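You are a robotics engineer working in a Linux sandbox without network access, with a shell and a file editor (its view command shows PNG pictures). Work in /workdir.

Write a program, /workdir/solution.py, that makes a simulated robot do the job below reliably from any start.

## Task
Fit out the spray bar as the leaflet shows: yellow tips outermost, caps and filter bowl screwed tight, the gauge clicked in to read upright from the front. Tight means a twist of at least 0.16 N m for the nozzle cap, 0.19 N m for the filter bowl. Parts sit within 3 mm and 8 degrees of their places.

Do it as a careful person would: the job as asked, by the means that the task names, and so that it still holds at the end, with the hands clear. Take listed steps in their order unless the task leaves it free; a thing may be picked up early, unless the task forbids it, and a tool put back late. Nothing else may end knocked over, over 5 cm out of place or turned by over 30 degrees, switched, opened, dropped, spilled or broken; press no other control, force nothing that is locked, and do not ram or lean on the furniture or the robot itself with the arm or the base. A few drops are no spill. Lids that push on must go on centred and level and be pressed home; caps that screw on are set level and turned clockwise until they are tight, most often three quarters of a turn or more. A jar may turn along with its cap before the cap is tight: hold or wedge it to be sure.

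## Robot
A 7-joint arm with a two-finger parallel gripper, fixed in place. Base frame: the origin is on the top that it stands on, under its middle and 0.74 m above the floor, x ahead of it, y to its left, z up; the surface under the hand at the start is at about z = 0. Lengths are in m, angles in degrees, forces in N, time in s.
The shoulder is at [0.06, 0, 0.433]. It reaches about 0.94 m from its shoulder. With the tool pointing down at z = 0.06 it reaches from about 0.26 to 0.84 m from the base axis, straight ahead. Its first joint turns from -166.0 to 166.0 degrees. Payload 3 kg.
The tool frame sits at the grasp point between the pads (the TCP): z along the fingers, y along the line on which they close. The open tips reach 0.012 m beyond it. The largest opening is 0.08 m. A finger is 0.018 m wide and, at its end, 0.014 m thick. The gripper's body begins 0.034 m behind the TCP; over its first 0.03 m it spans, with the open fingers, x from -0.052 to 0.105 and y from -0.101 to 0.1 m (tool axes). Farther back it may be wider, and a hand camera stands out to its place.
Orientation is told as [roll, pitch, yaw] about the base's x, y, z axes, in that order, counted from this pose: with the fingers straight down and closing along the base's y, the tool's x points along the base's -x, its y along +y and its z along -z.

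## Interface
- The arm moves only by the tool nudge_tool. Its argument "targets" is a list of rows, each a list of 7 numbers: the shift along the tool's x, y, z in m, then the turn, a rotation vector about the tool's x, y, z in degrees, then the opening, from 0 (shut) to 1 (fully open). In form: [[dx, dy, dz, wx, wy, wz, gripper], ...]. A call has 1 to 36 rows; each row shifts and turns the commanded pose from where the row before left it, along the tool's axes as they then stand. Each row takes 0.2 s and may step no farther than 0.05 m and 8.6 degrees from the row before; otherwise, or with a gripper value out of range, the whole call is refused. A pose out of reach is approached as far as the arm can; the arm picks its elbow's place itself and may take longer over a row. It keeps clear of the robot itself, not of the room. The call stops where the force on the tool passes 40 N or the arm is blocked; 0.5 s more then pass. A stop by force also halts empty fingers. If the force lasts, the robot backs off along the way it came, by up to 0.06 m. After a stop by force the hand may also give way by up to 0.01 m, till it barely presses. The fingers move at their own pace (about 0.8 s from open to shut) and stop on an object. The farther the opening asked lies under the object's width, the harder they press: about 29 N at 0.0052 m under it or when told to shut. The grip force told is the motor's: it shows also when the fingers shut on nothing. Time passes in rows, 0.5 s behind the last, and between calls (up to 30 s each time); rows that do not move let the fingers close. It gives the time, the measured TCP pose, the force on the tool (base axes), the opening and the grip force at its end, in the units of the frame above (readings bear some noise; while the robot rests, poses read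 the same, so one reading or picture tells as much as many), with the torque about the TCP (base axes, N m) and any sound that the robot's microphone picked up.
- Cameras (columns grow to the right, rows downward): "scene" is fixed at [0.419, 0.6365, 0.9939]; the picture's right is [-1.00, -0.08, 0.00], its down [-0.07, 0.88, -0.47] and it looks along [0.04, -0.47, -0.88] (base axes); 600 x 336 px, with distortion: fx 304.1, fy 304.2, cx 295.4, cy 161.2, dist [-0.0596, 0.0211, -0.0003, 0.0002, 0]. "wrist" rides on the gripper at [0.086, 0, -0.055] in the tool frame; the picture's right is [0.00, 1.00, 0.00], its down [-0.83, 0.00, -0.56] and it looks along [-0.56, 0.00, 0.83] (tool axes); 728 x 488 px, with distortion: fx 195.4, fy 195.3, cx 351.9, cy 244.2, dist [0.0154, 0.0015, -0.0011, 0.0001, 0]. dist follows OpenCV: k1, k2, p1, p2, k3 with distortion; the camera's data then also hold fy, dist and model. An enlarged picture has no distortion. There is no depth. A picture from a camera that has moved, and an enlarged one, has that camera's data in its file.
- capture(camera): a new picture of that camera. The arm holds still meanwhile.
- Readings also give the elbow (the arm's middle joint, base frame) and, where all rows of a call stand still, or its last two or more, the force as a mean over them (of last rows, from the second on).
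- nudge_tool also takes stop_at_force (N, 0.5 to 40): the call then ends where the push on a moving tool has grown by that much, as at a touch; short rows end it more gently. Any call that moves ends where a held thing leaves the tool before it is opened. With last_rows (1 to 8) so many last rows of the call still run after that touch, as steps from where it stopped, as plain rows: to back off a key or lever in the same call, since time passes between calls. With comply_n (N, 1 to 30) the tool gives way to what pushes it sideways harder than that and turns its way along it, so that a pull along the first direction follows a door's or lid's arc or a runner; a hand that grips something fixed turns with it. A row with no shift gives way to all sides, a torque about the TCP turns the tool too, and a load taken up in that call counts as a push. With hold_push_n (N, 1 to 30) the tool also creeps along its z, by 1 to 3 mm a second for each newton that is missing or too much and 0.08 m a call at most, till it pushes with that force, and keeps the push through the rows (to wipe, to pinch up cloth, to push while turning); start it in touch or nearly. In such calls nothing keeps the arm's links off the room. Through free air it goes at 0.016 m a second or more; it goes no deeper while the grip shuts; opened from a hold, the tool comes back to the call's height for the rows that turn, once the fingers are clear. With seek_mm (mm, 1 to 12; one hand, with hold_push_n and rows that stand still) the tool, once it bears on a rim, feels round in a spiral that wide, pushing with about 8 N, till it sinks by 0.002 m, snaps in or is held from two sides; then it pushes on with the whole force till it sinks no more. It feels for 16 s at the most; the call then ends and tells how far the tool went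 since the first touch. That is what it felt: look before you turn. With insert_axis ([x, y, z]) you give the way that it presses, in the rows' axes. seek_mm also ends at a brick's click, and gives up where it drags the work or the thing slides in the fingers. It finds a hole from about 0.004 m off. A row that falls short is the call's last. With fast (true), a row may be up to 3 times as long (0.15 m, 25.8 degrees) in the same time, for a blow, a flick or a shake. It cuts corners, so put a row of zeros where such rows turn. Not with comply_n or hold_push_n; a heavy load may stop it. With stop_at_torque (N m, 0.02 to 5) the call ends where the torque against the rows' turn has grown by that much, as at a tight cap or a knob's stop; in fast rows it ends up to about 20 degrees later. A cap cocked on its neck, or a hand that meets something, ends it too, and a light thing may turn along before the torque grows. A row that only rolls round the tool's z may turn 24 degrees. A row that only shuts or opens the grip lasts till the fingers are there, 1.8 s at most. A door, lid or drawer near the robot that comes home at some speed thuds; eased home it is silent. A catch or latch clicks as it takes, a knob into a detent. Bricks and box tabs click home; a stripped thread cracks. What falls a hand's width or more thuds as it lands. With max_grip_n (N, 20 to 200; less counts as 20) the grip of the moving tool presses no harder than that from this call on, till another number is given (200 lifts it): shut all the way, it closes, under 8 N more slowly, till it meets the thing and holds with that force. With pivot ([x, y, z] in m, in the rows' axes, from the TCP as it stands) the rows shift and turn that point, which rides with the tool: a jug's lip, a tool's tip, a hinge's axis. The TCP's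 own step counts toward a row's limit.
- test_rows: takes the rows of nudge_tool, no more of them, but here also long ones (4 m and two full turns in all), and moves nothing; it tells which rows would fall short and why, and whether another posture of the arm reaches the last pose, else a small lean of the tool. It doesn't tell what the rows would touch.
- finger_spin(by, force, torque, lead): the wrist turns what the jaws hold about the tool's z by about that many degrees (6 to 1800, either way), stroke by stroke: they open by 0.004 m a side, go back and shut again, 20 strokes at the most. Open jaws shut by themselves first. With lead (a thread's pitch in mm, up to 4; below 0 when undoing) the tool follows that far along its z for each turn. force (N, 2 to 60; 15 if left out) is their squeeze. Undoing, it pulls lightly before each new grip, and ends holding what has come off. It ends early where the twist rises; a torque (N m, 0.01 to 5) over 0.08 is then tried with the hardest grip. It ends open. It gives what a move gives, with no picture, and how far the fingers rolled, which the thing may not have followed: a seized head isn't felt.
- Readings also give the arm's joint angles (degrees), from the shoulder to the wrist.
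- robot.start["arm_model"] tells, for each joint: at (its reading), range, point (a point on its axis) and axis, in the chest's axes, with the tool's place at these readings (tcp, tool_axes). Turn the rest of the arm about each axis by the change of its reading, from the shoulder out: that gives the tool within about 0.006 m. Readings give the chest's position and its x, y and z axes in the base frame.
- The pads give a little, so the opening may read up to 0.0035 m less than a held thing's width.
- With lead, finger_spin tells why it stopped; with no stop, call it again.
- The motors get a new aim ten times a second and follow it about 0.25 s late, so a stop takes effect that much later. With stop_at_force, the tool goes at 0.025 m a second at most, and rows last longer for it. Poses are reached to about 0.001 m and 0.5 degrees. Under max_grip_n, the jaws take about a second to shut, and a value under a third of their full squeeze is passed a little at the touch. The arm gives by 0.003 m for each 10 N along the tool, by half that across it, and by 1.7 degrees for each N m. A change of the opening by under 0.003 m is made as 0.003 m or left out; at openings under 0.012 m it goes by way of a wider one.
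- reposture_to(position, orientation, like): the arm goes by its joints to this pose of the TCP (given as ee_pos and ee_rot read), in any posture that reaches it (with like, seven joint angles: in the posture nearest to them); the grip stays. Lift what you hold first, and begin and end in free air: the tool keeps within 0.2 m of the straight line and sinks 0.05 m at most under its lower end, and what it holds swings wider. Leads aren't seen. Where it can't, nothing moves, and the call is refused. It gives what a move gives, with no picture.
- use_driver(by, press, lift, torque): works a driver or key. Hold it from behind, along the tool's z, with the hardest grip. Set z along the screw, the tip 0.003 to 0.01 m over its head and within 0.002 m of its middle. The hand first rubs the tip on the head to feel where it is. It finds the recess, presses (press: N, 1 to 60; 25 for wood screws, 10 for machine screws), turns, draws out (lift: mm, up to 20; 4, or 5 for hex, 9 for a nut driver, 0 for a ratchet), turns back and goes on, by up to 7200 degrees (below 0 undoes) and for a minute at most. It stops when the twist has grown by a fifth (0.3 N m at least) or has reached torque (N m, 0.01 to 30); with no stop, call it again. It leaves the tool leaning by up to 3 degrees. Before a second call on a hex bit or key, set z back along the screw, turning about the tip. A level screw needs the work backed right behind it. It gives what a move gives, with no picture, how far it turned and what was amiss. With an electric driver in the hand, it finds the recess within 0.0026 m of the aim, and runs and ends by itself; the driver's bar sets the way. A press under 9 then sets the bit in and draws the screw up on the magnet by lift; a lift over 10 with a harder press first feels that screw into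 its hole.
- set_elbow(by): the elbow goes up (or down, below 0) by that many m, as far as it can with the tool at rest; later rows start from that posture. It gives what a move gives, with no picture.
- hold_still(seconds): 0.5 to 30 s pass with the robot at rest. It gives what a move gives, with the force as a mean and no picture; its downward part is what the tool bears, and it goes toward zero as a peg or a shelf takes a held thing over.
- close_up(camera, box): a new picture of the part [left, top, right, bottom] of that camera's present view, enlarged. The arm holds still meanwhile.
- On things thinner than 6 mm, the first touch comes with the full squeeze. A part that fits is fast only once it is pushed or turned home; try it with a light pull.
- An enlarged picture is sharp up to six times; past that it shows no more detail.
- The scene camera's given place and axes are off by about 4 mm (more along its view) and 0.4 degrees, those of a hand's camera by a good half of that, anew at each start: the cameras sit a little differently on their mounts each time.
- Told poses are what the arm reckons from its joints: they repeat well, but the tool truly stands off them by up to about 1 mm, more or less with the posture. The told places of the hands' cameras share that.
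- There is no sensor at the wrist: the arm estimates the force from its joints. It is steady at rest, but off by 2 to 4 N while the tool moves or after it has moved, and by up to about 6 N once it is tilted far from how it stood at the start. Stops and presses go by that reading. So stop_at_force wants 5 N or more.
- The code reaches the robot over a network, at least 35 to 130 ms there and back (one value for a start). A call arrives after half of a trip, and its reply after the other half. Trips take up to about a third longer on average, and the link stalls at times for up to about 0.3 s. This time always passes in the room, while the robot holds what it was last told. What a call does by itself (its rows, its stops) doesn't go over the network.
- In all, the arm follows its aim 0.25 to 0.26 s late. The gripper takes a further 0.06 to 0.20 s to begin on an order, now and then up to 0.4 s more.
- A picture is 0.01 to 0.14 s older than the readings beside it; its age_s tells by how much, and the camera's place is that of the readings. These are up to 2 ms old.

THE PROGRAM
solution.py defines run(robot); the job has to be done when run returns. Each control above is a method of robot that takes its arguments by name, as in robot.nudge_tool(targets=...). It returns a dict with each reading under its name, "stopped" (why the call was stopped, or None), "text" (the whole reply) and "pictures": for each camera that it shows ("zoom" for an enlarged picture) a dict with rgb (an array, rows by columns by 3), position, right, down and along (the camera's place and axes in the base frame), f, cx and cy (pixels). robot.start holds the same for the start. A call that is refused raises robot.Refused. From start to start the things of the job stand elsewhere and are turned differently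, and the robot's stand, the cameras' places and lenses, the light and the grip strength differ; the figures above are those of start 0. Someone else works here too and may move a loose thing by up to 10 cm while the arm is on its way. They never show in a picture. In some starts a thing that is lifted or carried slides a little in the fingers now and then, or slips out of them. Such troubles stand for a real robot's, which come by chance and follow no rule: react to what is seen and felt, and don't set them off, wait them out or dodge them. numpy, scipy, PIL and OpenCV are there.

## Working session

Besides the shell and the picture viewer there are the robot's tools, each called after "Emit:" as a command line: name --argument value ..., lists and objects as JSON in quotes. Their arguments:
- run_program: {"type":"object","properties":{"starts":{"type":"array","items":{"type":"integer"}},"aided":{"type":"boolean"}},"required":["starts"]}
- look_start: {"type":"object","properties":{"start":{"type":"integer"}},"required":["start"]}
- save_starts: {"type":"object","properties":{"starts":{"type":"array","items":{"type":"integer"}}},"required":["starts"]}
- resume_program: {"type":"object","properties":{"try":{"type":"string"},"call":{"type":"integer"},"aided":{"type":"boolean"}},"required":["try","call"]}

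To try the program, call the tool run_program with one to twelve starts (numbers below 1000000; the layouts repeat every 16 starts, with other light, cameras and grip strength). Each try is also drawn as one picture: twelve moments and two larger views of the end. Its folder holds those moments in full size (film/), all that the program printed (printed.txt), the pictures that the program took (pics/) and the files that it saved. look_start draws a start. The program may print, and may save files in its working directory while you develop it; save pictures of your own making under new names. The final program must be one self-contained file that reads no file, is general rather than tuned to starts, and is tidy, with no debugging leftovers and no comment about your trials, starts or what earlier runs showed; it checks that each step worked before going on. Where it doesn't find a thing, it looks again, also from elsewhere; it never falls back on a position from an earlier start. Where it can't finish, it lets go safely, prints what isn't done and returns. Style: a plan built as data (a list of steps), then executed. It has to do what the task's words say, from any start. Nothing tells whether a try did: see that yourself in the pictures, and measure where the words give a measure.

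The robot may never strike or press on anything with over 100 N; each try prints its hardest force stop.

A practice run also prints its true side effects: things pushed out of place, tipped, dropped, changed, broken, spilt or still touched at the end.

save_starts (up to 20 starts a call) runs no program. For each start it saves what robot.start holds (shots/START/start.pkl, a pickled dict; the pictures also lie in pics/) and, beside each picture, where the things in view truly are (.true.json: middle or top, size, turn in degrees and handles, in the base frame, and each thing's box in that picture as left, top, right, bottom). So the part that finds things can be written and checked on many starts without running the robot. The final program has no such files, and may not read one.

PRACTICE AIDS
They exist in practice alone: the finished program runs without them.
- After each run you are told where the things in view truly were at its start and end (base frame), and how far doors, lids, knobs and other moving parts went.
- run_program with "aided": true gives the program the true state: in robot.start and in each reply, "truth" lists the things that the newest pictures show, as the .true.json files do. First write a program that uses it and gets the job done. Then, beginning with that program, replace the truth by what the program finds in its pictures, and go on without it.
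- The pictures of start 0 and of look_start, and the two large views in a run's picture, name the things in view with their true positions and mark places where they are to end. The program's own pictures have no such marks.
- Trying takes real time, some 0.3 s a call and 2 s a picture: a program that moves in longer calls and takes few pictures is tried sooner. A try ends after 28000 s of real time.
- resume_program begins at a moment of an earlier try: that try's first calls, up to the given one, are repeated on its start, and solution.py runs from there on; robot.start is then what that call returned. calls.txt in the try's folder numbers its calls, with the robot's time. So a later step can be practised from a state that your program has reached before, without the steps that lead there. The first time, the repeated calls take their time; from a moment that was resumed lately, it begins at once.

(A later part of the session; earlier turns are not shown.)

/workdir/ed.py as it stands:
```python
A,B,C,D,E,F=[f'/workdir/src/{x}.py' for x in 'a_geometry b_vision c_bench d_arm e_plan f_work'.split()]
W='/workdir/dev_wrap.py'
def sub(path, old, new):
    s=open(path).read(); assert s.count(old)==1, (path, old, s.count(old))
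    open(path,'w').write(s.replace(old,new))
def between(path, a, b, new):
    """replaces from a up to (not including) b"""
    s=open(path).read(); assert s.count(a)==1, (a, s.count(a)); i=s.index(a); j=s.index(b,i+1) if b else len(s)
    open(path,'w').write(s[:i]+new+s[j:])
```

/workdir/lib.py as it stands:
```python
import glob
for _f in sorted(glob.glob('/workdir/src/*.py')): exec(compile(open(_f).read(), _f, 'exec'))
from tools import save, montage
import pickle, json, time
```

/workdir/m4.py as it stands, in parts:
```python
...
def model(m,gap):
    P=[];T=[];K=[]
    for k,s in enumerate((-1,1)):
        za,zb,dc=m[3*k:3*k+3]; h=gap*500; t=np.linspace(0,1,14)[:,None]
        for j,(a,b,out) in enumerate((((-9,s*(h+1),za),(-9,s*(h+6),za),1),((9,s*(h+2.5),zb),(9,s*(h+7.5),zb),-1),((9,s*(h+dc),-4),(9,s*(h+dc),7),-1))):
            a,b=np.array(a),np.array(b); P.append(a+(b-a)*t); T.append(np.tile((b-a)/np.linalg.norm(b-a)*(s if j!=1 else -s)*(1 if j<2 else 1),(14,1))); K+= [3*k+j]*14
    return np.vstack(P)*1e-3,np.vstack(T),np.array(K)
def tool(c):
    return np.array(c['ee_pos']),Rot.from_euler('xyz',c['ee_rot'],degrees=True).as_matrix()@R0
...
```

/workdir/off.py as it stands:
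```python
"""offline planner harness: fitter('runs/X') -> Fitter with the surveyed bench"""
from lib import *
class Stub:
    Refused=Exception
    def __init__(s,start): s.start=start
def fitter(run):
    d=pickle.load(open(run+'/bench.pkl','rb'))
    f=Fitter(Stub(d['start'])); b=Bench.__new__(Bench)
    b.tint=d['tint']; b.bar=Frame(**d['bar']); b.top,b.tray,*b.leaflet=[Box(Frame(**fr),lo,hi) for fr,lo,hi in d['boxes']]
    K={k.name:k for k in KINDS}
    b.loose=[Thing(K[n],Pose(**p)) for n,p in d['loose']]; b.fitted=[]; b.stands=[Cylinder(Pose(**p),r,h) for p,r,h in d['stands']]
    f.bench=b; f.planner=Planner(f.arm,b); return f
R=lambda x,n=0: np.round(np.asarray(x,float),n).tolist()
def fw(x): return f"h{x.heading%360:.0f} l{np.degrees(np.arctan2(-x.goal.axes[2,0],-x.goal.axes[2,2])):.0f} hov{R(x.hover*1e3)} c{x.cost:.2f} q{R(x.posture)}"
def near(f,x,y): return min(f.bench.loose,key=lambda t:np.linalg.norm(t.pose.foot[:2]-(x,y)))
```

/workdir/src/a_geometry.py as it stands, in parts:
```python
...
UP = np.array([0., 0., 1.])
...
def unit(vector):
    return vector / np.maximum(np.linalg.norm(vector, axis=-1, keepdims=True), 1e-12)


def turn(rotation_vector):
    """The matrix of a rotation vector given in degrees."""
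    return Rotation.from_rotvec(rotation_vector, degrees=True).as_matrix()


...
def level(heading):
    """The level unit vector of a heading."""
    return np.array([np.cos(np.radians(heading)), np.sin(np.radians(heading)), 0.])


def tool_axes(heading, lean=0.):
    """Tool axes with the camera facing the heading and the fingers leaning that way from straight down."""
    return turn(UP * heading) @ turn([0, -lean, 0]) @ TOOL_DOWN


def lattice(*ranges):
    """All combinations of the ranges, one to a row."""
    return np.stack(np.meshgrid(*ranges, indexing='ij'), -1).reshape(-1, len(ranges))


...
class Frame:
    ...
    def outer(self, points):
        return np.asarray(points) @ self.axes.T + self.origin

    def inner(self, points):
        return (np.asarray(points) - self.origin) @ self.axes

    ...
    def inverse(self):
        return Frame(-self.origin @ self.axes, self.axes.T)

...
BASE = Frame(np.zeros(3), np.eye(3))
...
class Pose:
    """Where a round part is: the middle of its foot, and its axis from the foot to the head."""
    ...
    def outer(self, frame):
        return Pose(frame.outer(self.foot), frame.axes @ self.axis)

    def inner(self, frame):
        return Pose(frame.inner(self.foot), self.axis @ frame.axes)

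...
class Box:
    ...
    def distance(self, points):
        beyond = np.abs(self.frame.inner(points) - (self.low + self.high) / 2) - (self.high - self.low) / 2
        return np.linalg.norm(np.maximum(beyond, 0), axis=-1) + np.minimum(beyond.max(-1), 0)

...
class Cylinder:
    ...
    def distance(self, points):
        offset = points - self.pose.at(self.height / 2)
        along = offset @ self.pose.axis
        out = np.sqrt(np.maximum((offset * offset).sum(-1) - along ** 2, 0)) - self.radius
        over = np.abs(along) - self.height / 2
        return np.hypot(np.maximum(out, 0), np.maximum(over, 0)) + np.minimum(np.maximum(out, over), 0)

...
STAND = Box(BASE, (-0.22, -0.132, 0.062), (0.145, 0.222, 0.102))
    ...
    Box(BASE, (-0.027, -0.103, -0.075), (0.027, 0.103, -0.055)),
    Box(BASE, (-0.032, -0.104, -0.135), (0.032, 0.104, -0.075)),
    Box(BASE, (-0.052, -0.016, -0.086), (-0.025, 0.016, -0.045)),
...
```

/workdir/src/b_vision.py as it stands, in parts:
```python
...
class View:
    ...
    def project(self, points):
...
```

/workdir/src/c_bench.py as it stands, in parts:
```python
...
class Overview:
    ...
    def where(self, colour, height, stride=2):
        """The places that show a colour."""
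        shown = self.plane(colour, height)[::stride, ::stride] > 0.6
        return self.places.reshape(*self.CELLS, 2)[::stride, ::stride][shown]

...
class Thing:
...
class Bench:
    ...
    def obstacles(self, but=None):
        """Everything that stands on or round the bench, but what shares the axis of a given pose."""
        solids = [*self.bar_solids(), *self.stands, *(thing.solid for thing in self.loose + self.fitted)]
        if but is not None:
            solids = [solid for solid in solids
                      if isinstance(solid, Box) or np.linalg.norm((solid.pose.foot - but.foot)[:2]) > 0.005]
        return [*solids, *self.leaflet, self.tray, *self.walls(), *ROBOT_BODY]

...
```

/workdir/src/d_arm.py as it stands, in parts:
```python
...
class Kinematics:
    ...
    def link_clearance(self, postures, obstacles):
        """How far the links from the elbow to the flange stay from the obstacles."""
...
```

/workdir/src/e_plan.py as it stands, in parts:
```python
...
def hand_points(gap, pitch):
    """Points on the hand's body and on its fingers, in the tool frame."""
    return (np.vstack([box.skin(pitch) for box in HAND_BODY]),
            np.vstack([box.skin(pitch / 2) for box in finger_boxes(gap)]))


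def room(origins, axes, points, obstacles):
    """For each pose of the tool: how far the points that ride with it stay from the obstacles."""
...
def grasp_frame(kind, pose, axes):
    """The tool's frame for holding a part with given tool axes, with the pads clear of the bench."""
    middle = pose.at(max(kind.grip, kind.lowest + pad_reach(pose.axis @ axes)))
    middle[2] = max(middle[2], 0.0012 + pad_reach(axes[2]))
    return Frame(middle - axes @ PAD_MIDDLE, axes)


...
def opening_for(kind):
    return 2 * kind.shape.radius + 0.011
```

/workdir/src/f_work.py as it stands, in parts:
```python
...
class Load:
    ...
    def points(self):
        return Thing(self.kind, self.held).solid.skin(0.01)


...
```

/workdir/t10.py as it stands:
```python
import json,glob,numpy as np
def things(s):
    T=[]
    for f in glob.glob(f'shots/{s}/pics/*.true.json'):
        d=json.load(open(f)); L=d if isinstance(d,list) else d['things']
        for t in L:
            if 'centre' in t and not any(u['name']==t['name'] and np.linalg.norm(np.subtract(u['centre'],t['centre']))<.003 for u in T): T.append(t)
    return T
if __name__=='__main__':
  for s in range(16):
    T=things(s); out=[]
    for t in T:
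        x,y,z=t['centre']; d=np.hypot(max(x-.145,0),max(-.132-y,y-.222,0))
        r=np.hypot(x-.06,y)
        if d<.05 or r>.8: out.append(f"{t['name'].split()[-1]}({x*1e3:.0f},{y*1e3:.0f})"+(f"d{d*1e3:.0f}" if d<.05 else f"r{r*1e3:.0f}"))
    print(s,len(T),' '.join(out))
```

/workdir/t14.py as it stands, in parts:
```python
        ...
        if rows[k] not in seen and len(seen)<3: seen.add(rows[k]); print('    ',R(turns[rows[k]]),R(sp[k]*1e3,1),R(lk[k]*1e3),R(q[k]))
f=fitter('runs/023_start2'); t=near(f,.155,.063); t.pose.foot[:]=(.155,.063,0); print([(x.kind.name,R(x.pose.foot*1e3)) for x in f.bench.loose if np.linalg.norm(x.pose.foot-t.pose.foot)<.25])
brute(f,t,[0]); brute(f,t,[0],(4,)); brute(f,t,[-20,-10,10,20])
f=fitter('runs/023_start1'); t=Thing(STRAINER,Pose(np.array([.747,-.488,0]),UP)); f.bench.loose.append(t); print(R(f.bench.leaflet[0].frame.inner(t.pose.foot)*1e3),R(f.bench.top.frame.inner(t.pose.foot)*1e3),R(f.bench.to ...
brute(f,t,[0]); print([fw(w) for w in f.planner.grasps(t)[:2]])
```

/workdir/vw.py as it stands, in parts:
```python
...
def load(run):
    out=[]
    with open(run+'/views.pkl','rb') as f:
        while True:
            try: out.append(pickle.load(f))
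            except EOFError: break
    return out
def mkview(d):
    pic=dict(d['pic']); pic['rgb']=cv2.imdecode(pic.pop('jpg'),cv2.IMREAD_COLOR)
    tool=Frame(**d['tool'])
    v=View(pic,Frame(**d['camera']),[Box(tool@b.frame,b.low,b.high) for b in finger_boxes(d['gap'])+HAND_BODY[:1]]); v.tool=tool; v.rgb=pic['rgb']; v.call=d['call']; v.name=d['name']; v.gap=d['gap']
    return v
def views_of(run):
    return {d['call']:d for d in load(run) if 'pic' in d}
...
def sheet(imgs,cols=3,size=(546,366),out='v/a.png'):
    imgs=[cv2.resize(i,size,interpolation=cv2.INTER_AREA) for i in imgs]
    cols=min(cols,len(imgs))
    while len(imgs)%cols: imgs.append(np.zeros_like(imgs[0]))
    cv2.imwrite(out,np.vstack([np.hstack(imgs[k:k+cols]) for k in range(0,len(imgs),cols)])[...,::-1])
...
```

```bash
cd /workdir && cat > t15.py <<'E'
from off import *
def explain(f,t,rolls=(0,),op=None,n=6,dz=0):
    b=f.bench; P=f.planner; b.loose=[x for x in b.loose if x is t or x.kind is not t.kind]
    turns=lattice(np.arange(0,360,5),np.arange(-80,51,5),rolls)
    A=np.array([tool_axes(h,l)@turn([r,0,0]) for h,l,r in turns]); O=np.array([grasp_frame(t.kind,t.pose,a).origin for a in A])+UP*dz
    op=op or opening_for(t.kind); obs=[o for o in [b.top]+b.obstacles(t.pose) if o.distance(t.pose.foot)<.3]
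    body,fing=hand_points(op,.02)
    def per(pts,o): return o.distance(pts@A.transpose(0,2,1)+O[:,None]).min(1)
    D=np.array([np.minimum(per(body,o),per(fing,o) if o is not b.top else 1) for o in obs]); sp=D.min(0)
    rows=np.argsort(-sp)[:1500]; rows=rows[sp[rows]>-.012]
    seeds=P.model.seeds(O[rows],A[rows]); rows=np.repeat(rows,5); q,ok=P.model.inverse(O[rows],A[rows],seeds.reshape(-1,7))
    LK=np.array([P.model.link_clearance(q,[o]) for o in obs]); lk=LK.min(0); good=np.flatnonzero(ok); seen=set(); print(len(rows)//5,len(good))
    nm=lambda o: 'stand' if o is STAND else 'top' if o is b.top else 'leaflet' if o in b.leaflet else f'cyl{R(o.pose.foot*1e3)}' if isinstance(o,Cylinder) else f'box{R(o.high*1e3)}'
    for k in sorted(good,key=lambda k:-min(sp[rows[k]],lk[k])):
        r=rows[k]
        if r not in seen and len(seen)<n:
            seen.add(r); i=np.argsort(D[:,r])[:2]; print('  ',R(turns[r]),[(nm(obs[j]),R(D[j,r]*1e3,1)) for j in i],'link',nm(obs[LK[:,k].argmin()]),R(lk[k]*1e3),R(q[k]))
if __name__=='__main__':
    f=fitter('runs/023_start2'); t=near(f,.155,.063); t.pose.foot[:]=(.155,.063,0); explain(f,t,n=5); explain(f,t,(-30,-15,15,30),n=4)
    f=fitter('runs/023_start1'); t=Thing(STRAINER,Pose(np.array([.747,-.488,0]),UP)); f.bench.loose.append(t); explain(f,t); explain(f,t,(-30,-15,15,30),n=3)
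E
python t15.py
```

```text
25 121
   [335.0, -55.0, 0.0] [('stand', -4.2), ('cyl[190.0, 126.0, 7.0]', -2.6)] link box[357.0, 21.0, 46.0] 37.0 [-19.0, 48.0, 14.0, 158.0, 13.0, 28.0, 5.0]
   [340.0, -45.0, 0.0] [('cyl[190.0, 126.0, 7.0]', -5.6), ('stand', -4.6)] link cyl[60.0, 0.0, 100.0] 27.0 [-14.0, 45.0, 15.0, 164.0, 15.0, 16.0, 4.0]
   [340.0, -50.0, 0.0] [('cyl[190.0, 126.0, 7.0]', -7.6), ('stand', -2.7)] link box[357.0, 21.0, 46.0] 36.0 [-14.0, 46.0, 13.0, 161.0, 15.0, 23.0, 4.0]
   [335.0, -60.0, 0.0] [('box[357.0, 21.0, 46.0]', -8.4), ('top', -3.3)] link box[357.0, 21.0, 46.0] 32.0 [-20.0, 49.0, 13.0, 155.0, 12.0, 35.0, 5.0]
   [340.0, -55.0, 0.0] [('cyl[190.0, 126.0, 7.0]', -8.6), ('cyl[300.0, 101.0, 0.0]', -3.7)] link box[357.0, 21.0, 46.0] 30.0 [-14.0, 47.0, 12.0, 158.0, 13.0, 30.0, 4.0]
114 543
   [350.0, -50.0, -15.0] [('cyl[190.0, 126.0, 7.0]', -0.2), ('cyl[60.0, 0.0, 100.0]', -0.1)] link cyl[60.0, 0.0, 100.0] 36.0 [-25.0, 48.0, 16.0, 161.0, 11.0, 22.0, -4.0]
   [345.0, -55.0, -15.0] [('top', -0.6), ('stand', -0.4)] link top 44.0 [-30.0, 50.0, 16.0, 159.0, 10.0, 27.0, -1.0]
   [350.0, -55.0, -15.0] [('cyl[190.0, 126.0, 7.0]', -1.3), ('top', -0.6)] link box[357.0, 21.0, 46.0] 41.0 [-24.0, 49.0, 15.0, 158.0, 10.0, 29.0, -3.0]
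   [355.0, -55.0, -15.0] [('cyl[190.0, 126.0, 7.0]', -3.1), ('top', -0.6)] link box[357.0, 21.0, 46.0] 33.0 [-19.0, 48.0, 13.0, 157.0, 11.0, 30.0, -4.0]
683 0
1500 2
   [185.0, -10.0, -30.0] [('leaflet', 4.6), ('leaflet', 7.7)] link leaflet 28.0 [-27.0, 94.0, -18.0, 31.0, -7.0, 32.0, -199.0]
```

```bash
cd /workdir && python - <<'E'
from off import *
f=fitter('runs/023_start2'); m=f.arm.model
print(R(m.tool.inner(m.points[4:])*1e3))
from ed import *
sub(A,"Box(BASE, (-0.032, -0.104, -0.135), (0.032, 0.104, -0.075))","Box(BASE, (-0.032, -0.104, -0.106), (0.032, 0.104, -0.075))")
E
cat > t16.py <<'E'
from off import *
def explain(f,t,rolls=(0,),shifts=(0,),n=3,dz=0):
    b=f.bench; P=f.planner; b.loose=[x for x in b.loose if x is t or x.kind is not t.kind]
    turns=lattice(np.arange(0,360,5),np.arange(-70,46,5),rolls,shifts)
    A=np.array([tool_axes(h,l)@turn([r,0,0]) for h,l,r,_ in turns]); O=np.array([grasp_frame(t.kind,t.pose,a).origin for a in A])+UP*dz+turns[:,3:]*1e-3*A[:,:,1]
    op=opening_for(t.kind)+2e-3*np.abs(shifts).max(); obs=[o for o in [b.top]+b.obstacles(t.pose) if o.distance(t.pose.foot)<.3]
    body,fing=hand_points(op,.06); k=room(O,A,body,obs)>-.003; turns,A,O=turns[k],A[k],O[k]
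    body,fing=hand_points(op,.012)
    def per(pts,o): return o.distance(pts@A.transpose(0,2,1)+O[:,None]).min(1)
    if not len(O): print('none'); return
    seeds=P.model.seeds(O,A)[:,:3]; q,ok=P.model.inverse(np.repeat(O,3,0),np.repeat(A,3,0),seeds.reshape(-1,7)); LK=np.array([P.model.link_clearance(q,[o]) for o in obs]); lk=np.where(ok&(q[:,3]>30),LK.min(0),-1).reshape(-1,3)
    k=lk.max(1)>0; q=q.reshape(-1,3,7)[np.arange(len(O)),lk.argmax(1)][k]; turns,A,O,lk=turns[k],A[k],O[k],lk.max(1)[k]
    if not len(O): print('unreachable'); return
    D=np.array([np.minimum(per(body,o),per(fing,o)) for o in obs]); sp=D.min(0)
    nm=lambda o: 'stand' if o is STAND else 'top' if o is b.top else 'leaflet' if o in b.leaflet else f'cyl{R(o.pose.foot*1e3)}' if isinstance(o,Cylinder) else f'box{R(o.high*1e3)}'
    print(rolls,shifts,dz,(sp>.002).sum())
    for r in np.argsort(-np.minimum(sp,lk))[:n]:
        i=np.argsort(D[:,r])[:2]; print('  ',R(turns[r]),[(nm(obs[j]),R(D[j,r]*1e3,1)) for j in i],'link',R(lk[r]*1e3),R(q[r]))
if __name__=='__main__':
    f=fitter('runs/023_start2'); t=near(f,.155,.063); t.pose.foot[:]=(.155,.063,0); explain(f,t,shifts=(-24,24)); explain(f,t,shifts=(-24,24),dz=.004); explain(f,t,(-10,10),dz=.004)
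    f=fitter('runs/023_start1'); t=Thing(STRAINER,Pose(np.array([.747,-.488,0]),UP)); f.bench.loose.append(t); explain(f,t); explain(f,t,shifts=(-24,24)); explain(f,t,(-10,10))
E
python t16.py
```

```text
[[88.0, 8.0, -207.0], [88.0, 8.0, -207.0], [0.0, -0.0, -100.0]]
(0,) (-24, 24) 0 0
   [200.0, 35.0, 0.0, 24.0] [('box[357.0, 21.0, 46.0]', -10.2), ('cyl[190.0, 126.0, 7.0]', -10.0)] link 40.0 [-8.0, 43.0, 7.0, 162.0, -64.0, 19.0, -135.0]
   [345.0, -55.0, 0.0, -24.0] [('cyl[190.0, 126.0, 7.0]', -11.4), ('cyl[60.0, 0.0, 100.0]', 1.8)] link 41.0 [-44.0, 53.0, 20.0, 156.0, -38.0, 37.0, 36.0]
   [345.0, -45.0, 0.0, -24.0] [('cyl[60.0, 0.0, 100.0]', -11.9), ('cyl[190.0, 126.0, 7.0]', -10.5)] link 48.0 [38.0, 46.0, -14.0, 158.0, 69.0, 40.0, -37.0]
(0,) (-24, 24) 0.004 0
   [340.0, -60.0, 0.0, -24.0] [('cyl[190.0, 126.0, 7.0]', -5.5), ('stand', -1.6)] link 40.0 [-16.0, 48.0, 9.0, 156.0, 9.0, 36.0, 3.0]
   [345.0, -60.0, 0.0, -24.0] [('cyl[190.0, 126.0, 7.0]', -9.7), ('top', 0.7)] link 36.0 [-45.0, 54.0, 22.0, 153.0, -34.0, 44.0, 34.0]
   [345.0, -55.0, 0.0, -24.0] [('cyl[190.0, 126.0, 7.0]', -11.4), ('stand', 1.6)] link 43.0 [-44.0, 52.0, 20.0, 156.0, -38.0, 38.0, 36.0]
(-10, 10) (0,) 0.004 0
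   [345.0, -55.0, -10.0, 0.0] [('stand', -2.5), ('cyl[190.0, 126.0, 7.0]', -1.7)] link 42.0 [-58.0, 58.0, 25.0, 156.0, -44.0, 38.0, 39.0]
   [345.0, -60.0, -10.0, 0.0] [('cyl[300.0, 101.0, 0.0]', -3.3), ('top', -1.2)] link 37.0 [-22.0, 49.0, 14.0, 155.0, 11.0, 35.0, 1.0]
   [350.0, -50.0, -10.0, 0.0] [('cyl[190.0, 126.0, 7.0]', -3.5), ('stand', 3.4)] link 42.0 [-18.0, 45.0, 15.0, 161.0, 13.0, 23.0, -2.0]
unreachable
unreachable
unreachable
```

```bash
cd /workdir && cat > t17.py <<'E'
from vw import *
from off import fitter,R
f=fitter('runs/023_start1'); V=views_of('runs/023_start1')
def boxlines(v,im,b,col):
    c=lattice(*zip(b.low,b.high))
    for i in range(8):
        for j in range(i):
            if (c[i]!=c[j]).sum()==1:
                p=b.frame.outer(np.linspace(c[i],c[j],30)); p=p[v.camera.inner(p)[:,2]>.02]
                if len(p)>1: cv2.polylines(im,[np.int32(v.project(p))],0,col,1,cv2.LINE_AA)
L=f.bench.leaflet[1].frame; best=[]
for c,d in V.items():
    if d['name'] in('look_at','take','survey'): best.append((c,R(L.inner(d['camera']['origin'])*1e3)))
side=sorted(best,key=lambda e:-e[1][1])[:4]; print(side)
ims=[]
for c,_ in side:
    v=mkview(V[c]); im=v.rgb.copy()
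    for b,col in zip(f.bench.leaflet,((255,0,255),(255,255,0))): boxlines(v,im,b,col)
    ims.append(im)
sheet(ims,2,(728,488))
E
python t17.py
```

```text
[(268, [289.0, -87.0, 147.0]), (193, [-128.0, -136.0, 137.0]), (233, [358.0, -150.0, 294.0]), (20, [-156.0, -160.0, 375.0])]
```

View /workdir/v/a.png

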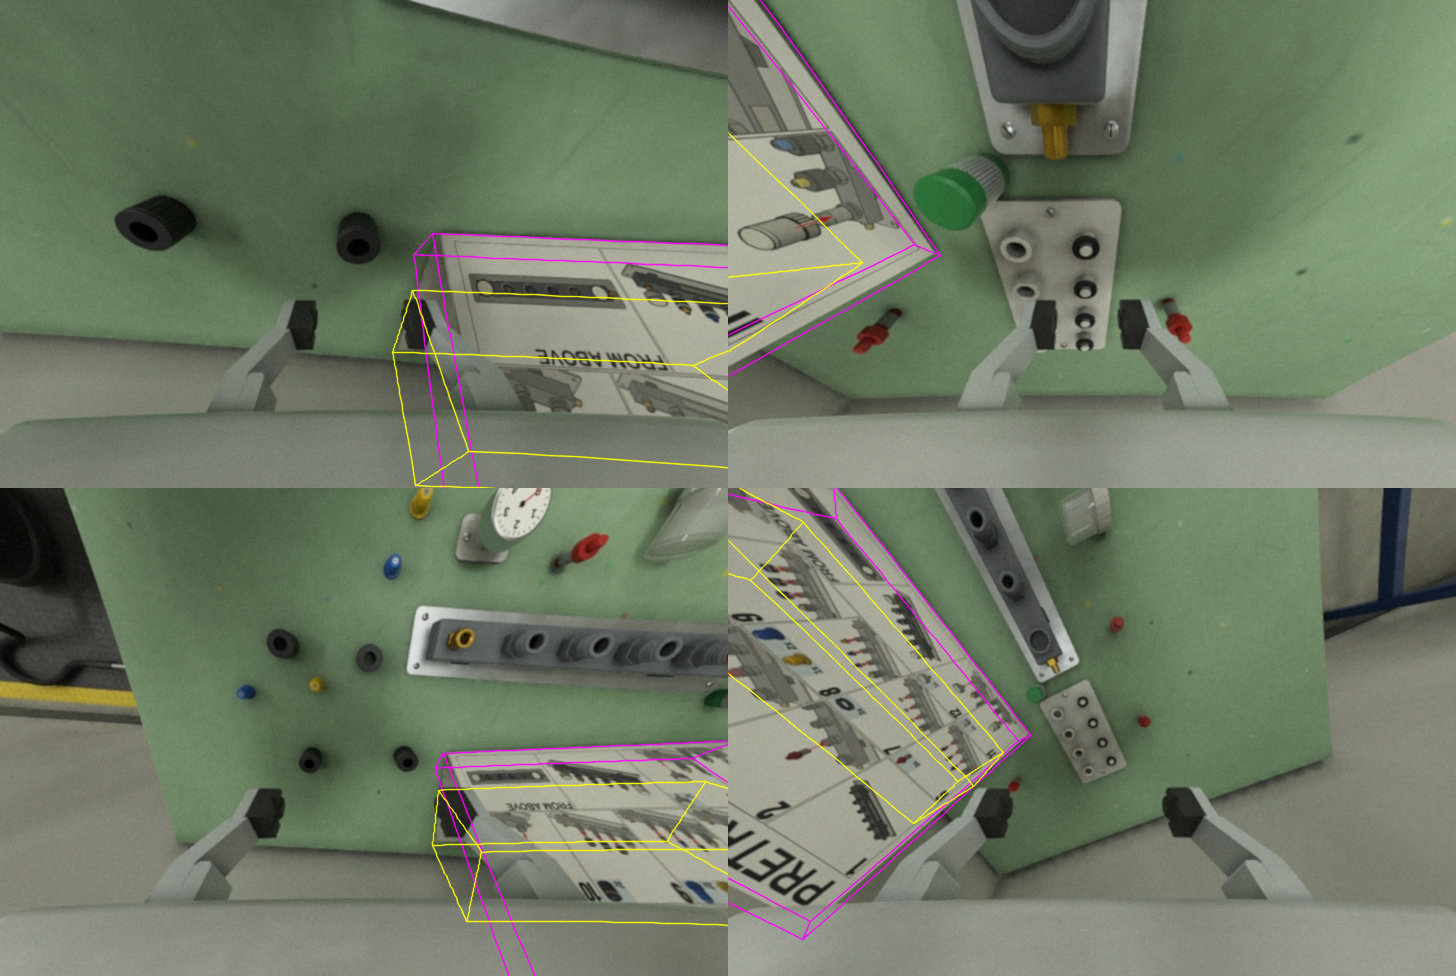

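```bash
cd /workdir && cat > t18.py <<'E'
from vw import *
from off import fitter,R
from t10 import things
ims=[]
for s in range(16):
    L=[t for t in things(s) if t['name']=='leaflet']
    j=json.load(open(f'shots/{s}/pics/000_scene.json'))
    if L:
        t=L[0]; n=level(t['yaw']+90); d=unit(np.array(j['position'])-t['centre']); print(s,round(float(d@n),2),end='; ')
for s in (1,2):
    a=cv2.imread(f'shots/{s}/pics/000_scene.png')[...,::-1]; x,y=((330,150),(200,130))[s-1]; ims.append(cv2.resize(a[y-55:y+55,x-80:x+80],(480,330),interpolation=cv2.INTER_CUBIC))
f=fitter('runs/023_start1'); V=views_of('runs/023_start1'); T=f.bench.tray.frame
print('\nseals',[R(T.inner(t.pose.foot)*1e3) for t in f.bench.loose if t.kind is SEAL])
v=mkview(V[193]); z=cv2.resize(v.rgb[180:360,220:460],None,fx=3,fy=3,interpolation=cv2.INTER_CUBIC)
for x in (-.0675,-.0225,.0225,.0675):
  for y in (-.026,.026):
    for h,col in ((.003,(255,0,0)),(.014,(255,0,255))):
        p=T.outer(np.c_[x+.0105*np.cos(np.arange(0,6.4,.2)),y+.0105*np.sin(np.arange(0,6.4,.2)),np.full(32,h)]); cv2.polylines(z,[np.int32((v.project(p)-(220,180)+.5)*3)],1,col,1,cv2.LINE_AA)
ims.append(z); sheet(ims,3,(480,350))
E
python t18.py
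```

```text
4 -0.5; 
seals []
```

View /workdir/v/a.png

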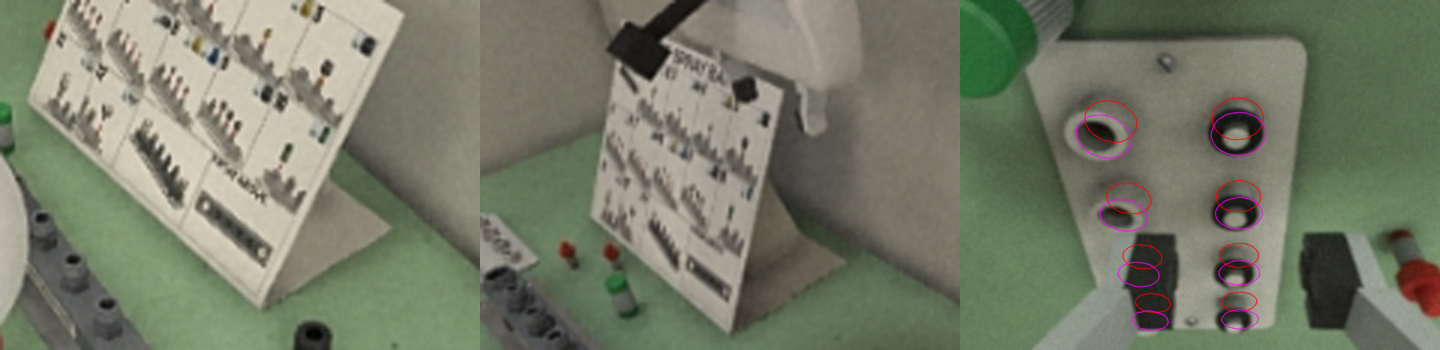

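```bash
cd /workdir && wc -l src/*.py && cat build.sh && cat src/a_geometry.py
```

```text
  185 src/a_geometry.py
  342 src/b_vision.py
  323 src/c_bench.py
  171 src/d_arm.py
  211 src/e_plan.py
  436 src/f_work.py
 1668 total
#!/bin/sh
# build.sh            -> dev build (logs);  build.sh extra.py -> dev build with an extra file;  build.sh final -> clean build
cd /workdir
if [ "$1" = final ]; then cat src/*.py > solution.py; else cat src/*.py dev_common.py dev_wrap.py "$@" > solution.py; fi
python -m py_compile solution.py
"""Fits out the pretreat spray bar: finds the parts with the wrist camera and puts them on in the leaflet's order."""
from contextlib import contextmanager, suppress
from dataclasses import dataclass

import cv2
import numpy as np
from scipy import ndimage
from scipy.sparse.csgraph import dijkstra
from scipy.spatial.transform import Rotation

MM = 1e-3
UP = np.array([0., 0., 1.])
TOOL_DOWN = np.diag([-1., 1., -1.])


class Trouble(Exception):
    """Something did not go as it should."""


# ---------------------------------------------------------------- geometry

def unit(vector):
    return vector / np.maximum(np.linalg.norm(vector, axis=-1, keepdims=True), 1e-12)


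def turn(rotation_vector):
    """The matrix of a rotation vector given in degrees."""
    return Rotation.from_rotvec(rotation_vector, degrees=True).as_matrix()


def angle_between(a, b):
    return np.degrees(np.arccos(np.clip(unit(a) @ unit(b), -1, 1)))


def bearing(vector):
    return np.degrees(np.arctan2(vector[..., 1], vector[..., 0]))


def level(heading):
    """The level unit vector of a heading."""
    return np.array([np.cos(np.radians(heading)), np.sin(np.radians(heading)), 0.])


def tool_axes(heading, lean=0.):
    """Tool axes with the camera facing the heading and the fingers leaning that way from straight down."""
    return turn(UP * heading) @ turn([0, -lean, 0]) @ TOOL_DOWN


def lattice(*ranges):
    """All combinations of the ranges, one to a row."""
    return np.stack(np.meshgrid(*ranges, indexing='ij'), -1).reshape(-1, len(ranges))


@dataclass
class Frame:
    """An origin and three axes (columns)."""
    origin: np.ndarray
    axes: np.ndarray

    @staticmethod
    def on_bench(x, y, heading):
        return Frame(np.array([x, y, 0.]), turn(UP * heading))

    def outer(self, points):
        return np.asarray(points) @ self.axes.T + self.origin

    def inner(self, points):
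        return (np.asarray(points) - self.origin) @ self.axes

    def __matmul__(self, other):
        return Frame(self.outer(other.origin), self.axes @ other.axes)

    def inverse(self):
        return Frame(-self.origin @ self.axes, self.axes.T)

    def shifted(self, by):
        return Frame(self.origin + by, self.axes)


BASE = Frame(np.zeros(3), np.eye(3))


@dataclass
class Pose:
    """Where a round part is: the middle of its foot, and its axis from the foot to the head."""
    foot: np.ndarray
    axis: np.ndarray

    def at(self, height):
        return self.foot + self.axis * height

    def outer(self, frame):
        return Pose(frame.outer(self.foot), frame.axes @ self.axis)

    def inner(self, frame):
        return Pose(frame.inner(self.foot), self.axis @ frame.axes)

    @property
    def is_lying(self):
        return abs(self.axis[2]) < 0.9


class Box:
    def __init__(self, frame, low, high):
        self.frame, self.low, self.high = frame, np.minimum(low, high), np.maximum(low, high)

    def distance(self, points):
        beyond = np.abs(self.frame.inner(points) - (self.low + self.high) / 2) - (self.high - self.low) / 2
        return np.linalg.norm(np.maximum(beyond, 0), axis=-1) + np.minimum(beyond.max(-1), 0)

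    def hides(self, eye, points, margin=0.):
        """Which of the points lie behind the box, seen from the eye."""
        start = self.frame.inner(eye)
        way = self.frame.inner(points) - start + 1e-12
        a, b = (self.low - margin - start) / way, (self.high + margin - start) / way
        near, far = np.minimum(a, b).max(-1), np.maximum(a, b).min(-1)
        return (near < far) & (near < 1) & (far > 0)

    def grown(self, by):
        return Box(self.frame, self.low - by, self.high + by)

    def skin(self, pitch):
        """Points all over the surface."""
        points = lattice(*(np.linspace(a, b, int(np.ceil((b - a) / pitch)) + 1) for a, b in zip(self.low, self.high)))
        return self.frame.outer(points[(np.isclose(points, self.low) | np.isclose(points, self.high)).any(1)])


class Cylinder:
    def __init__(self, pose, radius, height):
        self.pose, self.radius, self.height = pose, radius, height

    def distance(self, points):
        offset = points - self.pose.at(self.height / 2)
        along = offset @ self.pose.axis
        out = np.sqrt(np.maximum((offset * offset).sum(-1) - along ** 2, 0)) - self.radius
        over = np.abs(along) - self.height / 2
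        return np.hypot(np.maximum(out, 0), np.maximum(over, 0)) + np.minimum(np.maximum(out, over), 0)

    def hides(self, eye, points, margin=0.):
        return self.distance(np.linspace(eye, points, 60)).min(0) < margin

    def skin(self, pitch):
        """Points all over the mantle."""
        across = unit(np.cross(self.pose.axis, [0.48, 0.64, 0.6]))
        angle, height = lattice(np.linspace(0, 2 * np.pi, 16, endpoint=False),
                                np.linspace(0, self.height, int(self.height / pitch) + 2)).T[..., None]
        return self.pose.at(height) + self.radius * (across * np.cos(angle) + np.cross(self.pose.axis, across) * np.sin(angle))


def clearance(points, obstacles):
    """The distance from each point to the nearest obstacle."""
    nearest = np.ones(points.shape[:-1])
    for obstacle in obstacles:
        nearest = np.minimum(nearest, obstacle.distance(points))
    return nearest


# ---------------------------------------------------------------- the robot's own shape

PAD_MIDDLE = np.array([0., 0., 0.0034])
STAND = Box(BASE, (-0.22, -0.132, 0.062), (0.145, 0.222, 0.102))
ROBOT_BODY = [
    STAND,
    Box(BASE, (-0.10, -0.10, 0.10), (0.07, 0.10, 0.25)),
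    Cylinder(Pose(np.array([0.06, 0., 0.10]), UP), 0.074, 0.40),
    Cylinder(Pose(np.array([-0.17, 0.17, 0.10]), UP), 0.05, 1.2),
]
HAND_BODY = [
    Box(BASE, (-0.021, -0.101, -0.055), (0.021, 0.101, -0.034)),
    Box(BASE, (-0.027, -0.103, -0.075), (0.027, 0.103, -0.055)),
    Box(BASE, (-0.032, -0.104, -0.106), (0.032, 0.104, -0.075)),
    Box(BASE, (-0.052, -0.016, -0.086), (-0.025, 0.016, -0.045)),
    Box(BASE, (0.03, -0.006, -0.098), (0.08, 0.006, -0.066)),
    Box(Frame(np.array([0.086, 0., -0.055]), turn([0, -34, 0])), (-0.015, -0.015, -0.028), (0.015, 0.015, 0.)),
]


def finger_boxes(gap):
    """The two fingers in the tool frame: pad, shank and root."""
    return [Box(BASE, (-half, side * (gap / 2 + inside), top), (half, side * (gap / 2 + outside), bottom))
            for side in (-1, 1)
            for half, inside, outside, top, bottom in ((0.009, 0., 0.0145, -0.006, 0.012),
                                                       (0.010, 0.009, 0.022, -0.018, -0.006),
                                                       (0.011, 0.013, 0.027, -0.034, -0.018))]
```

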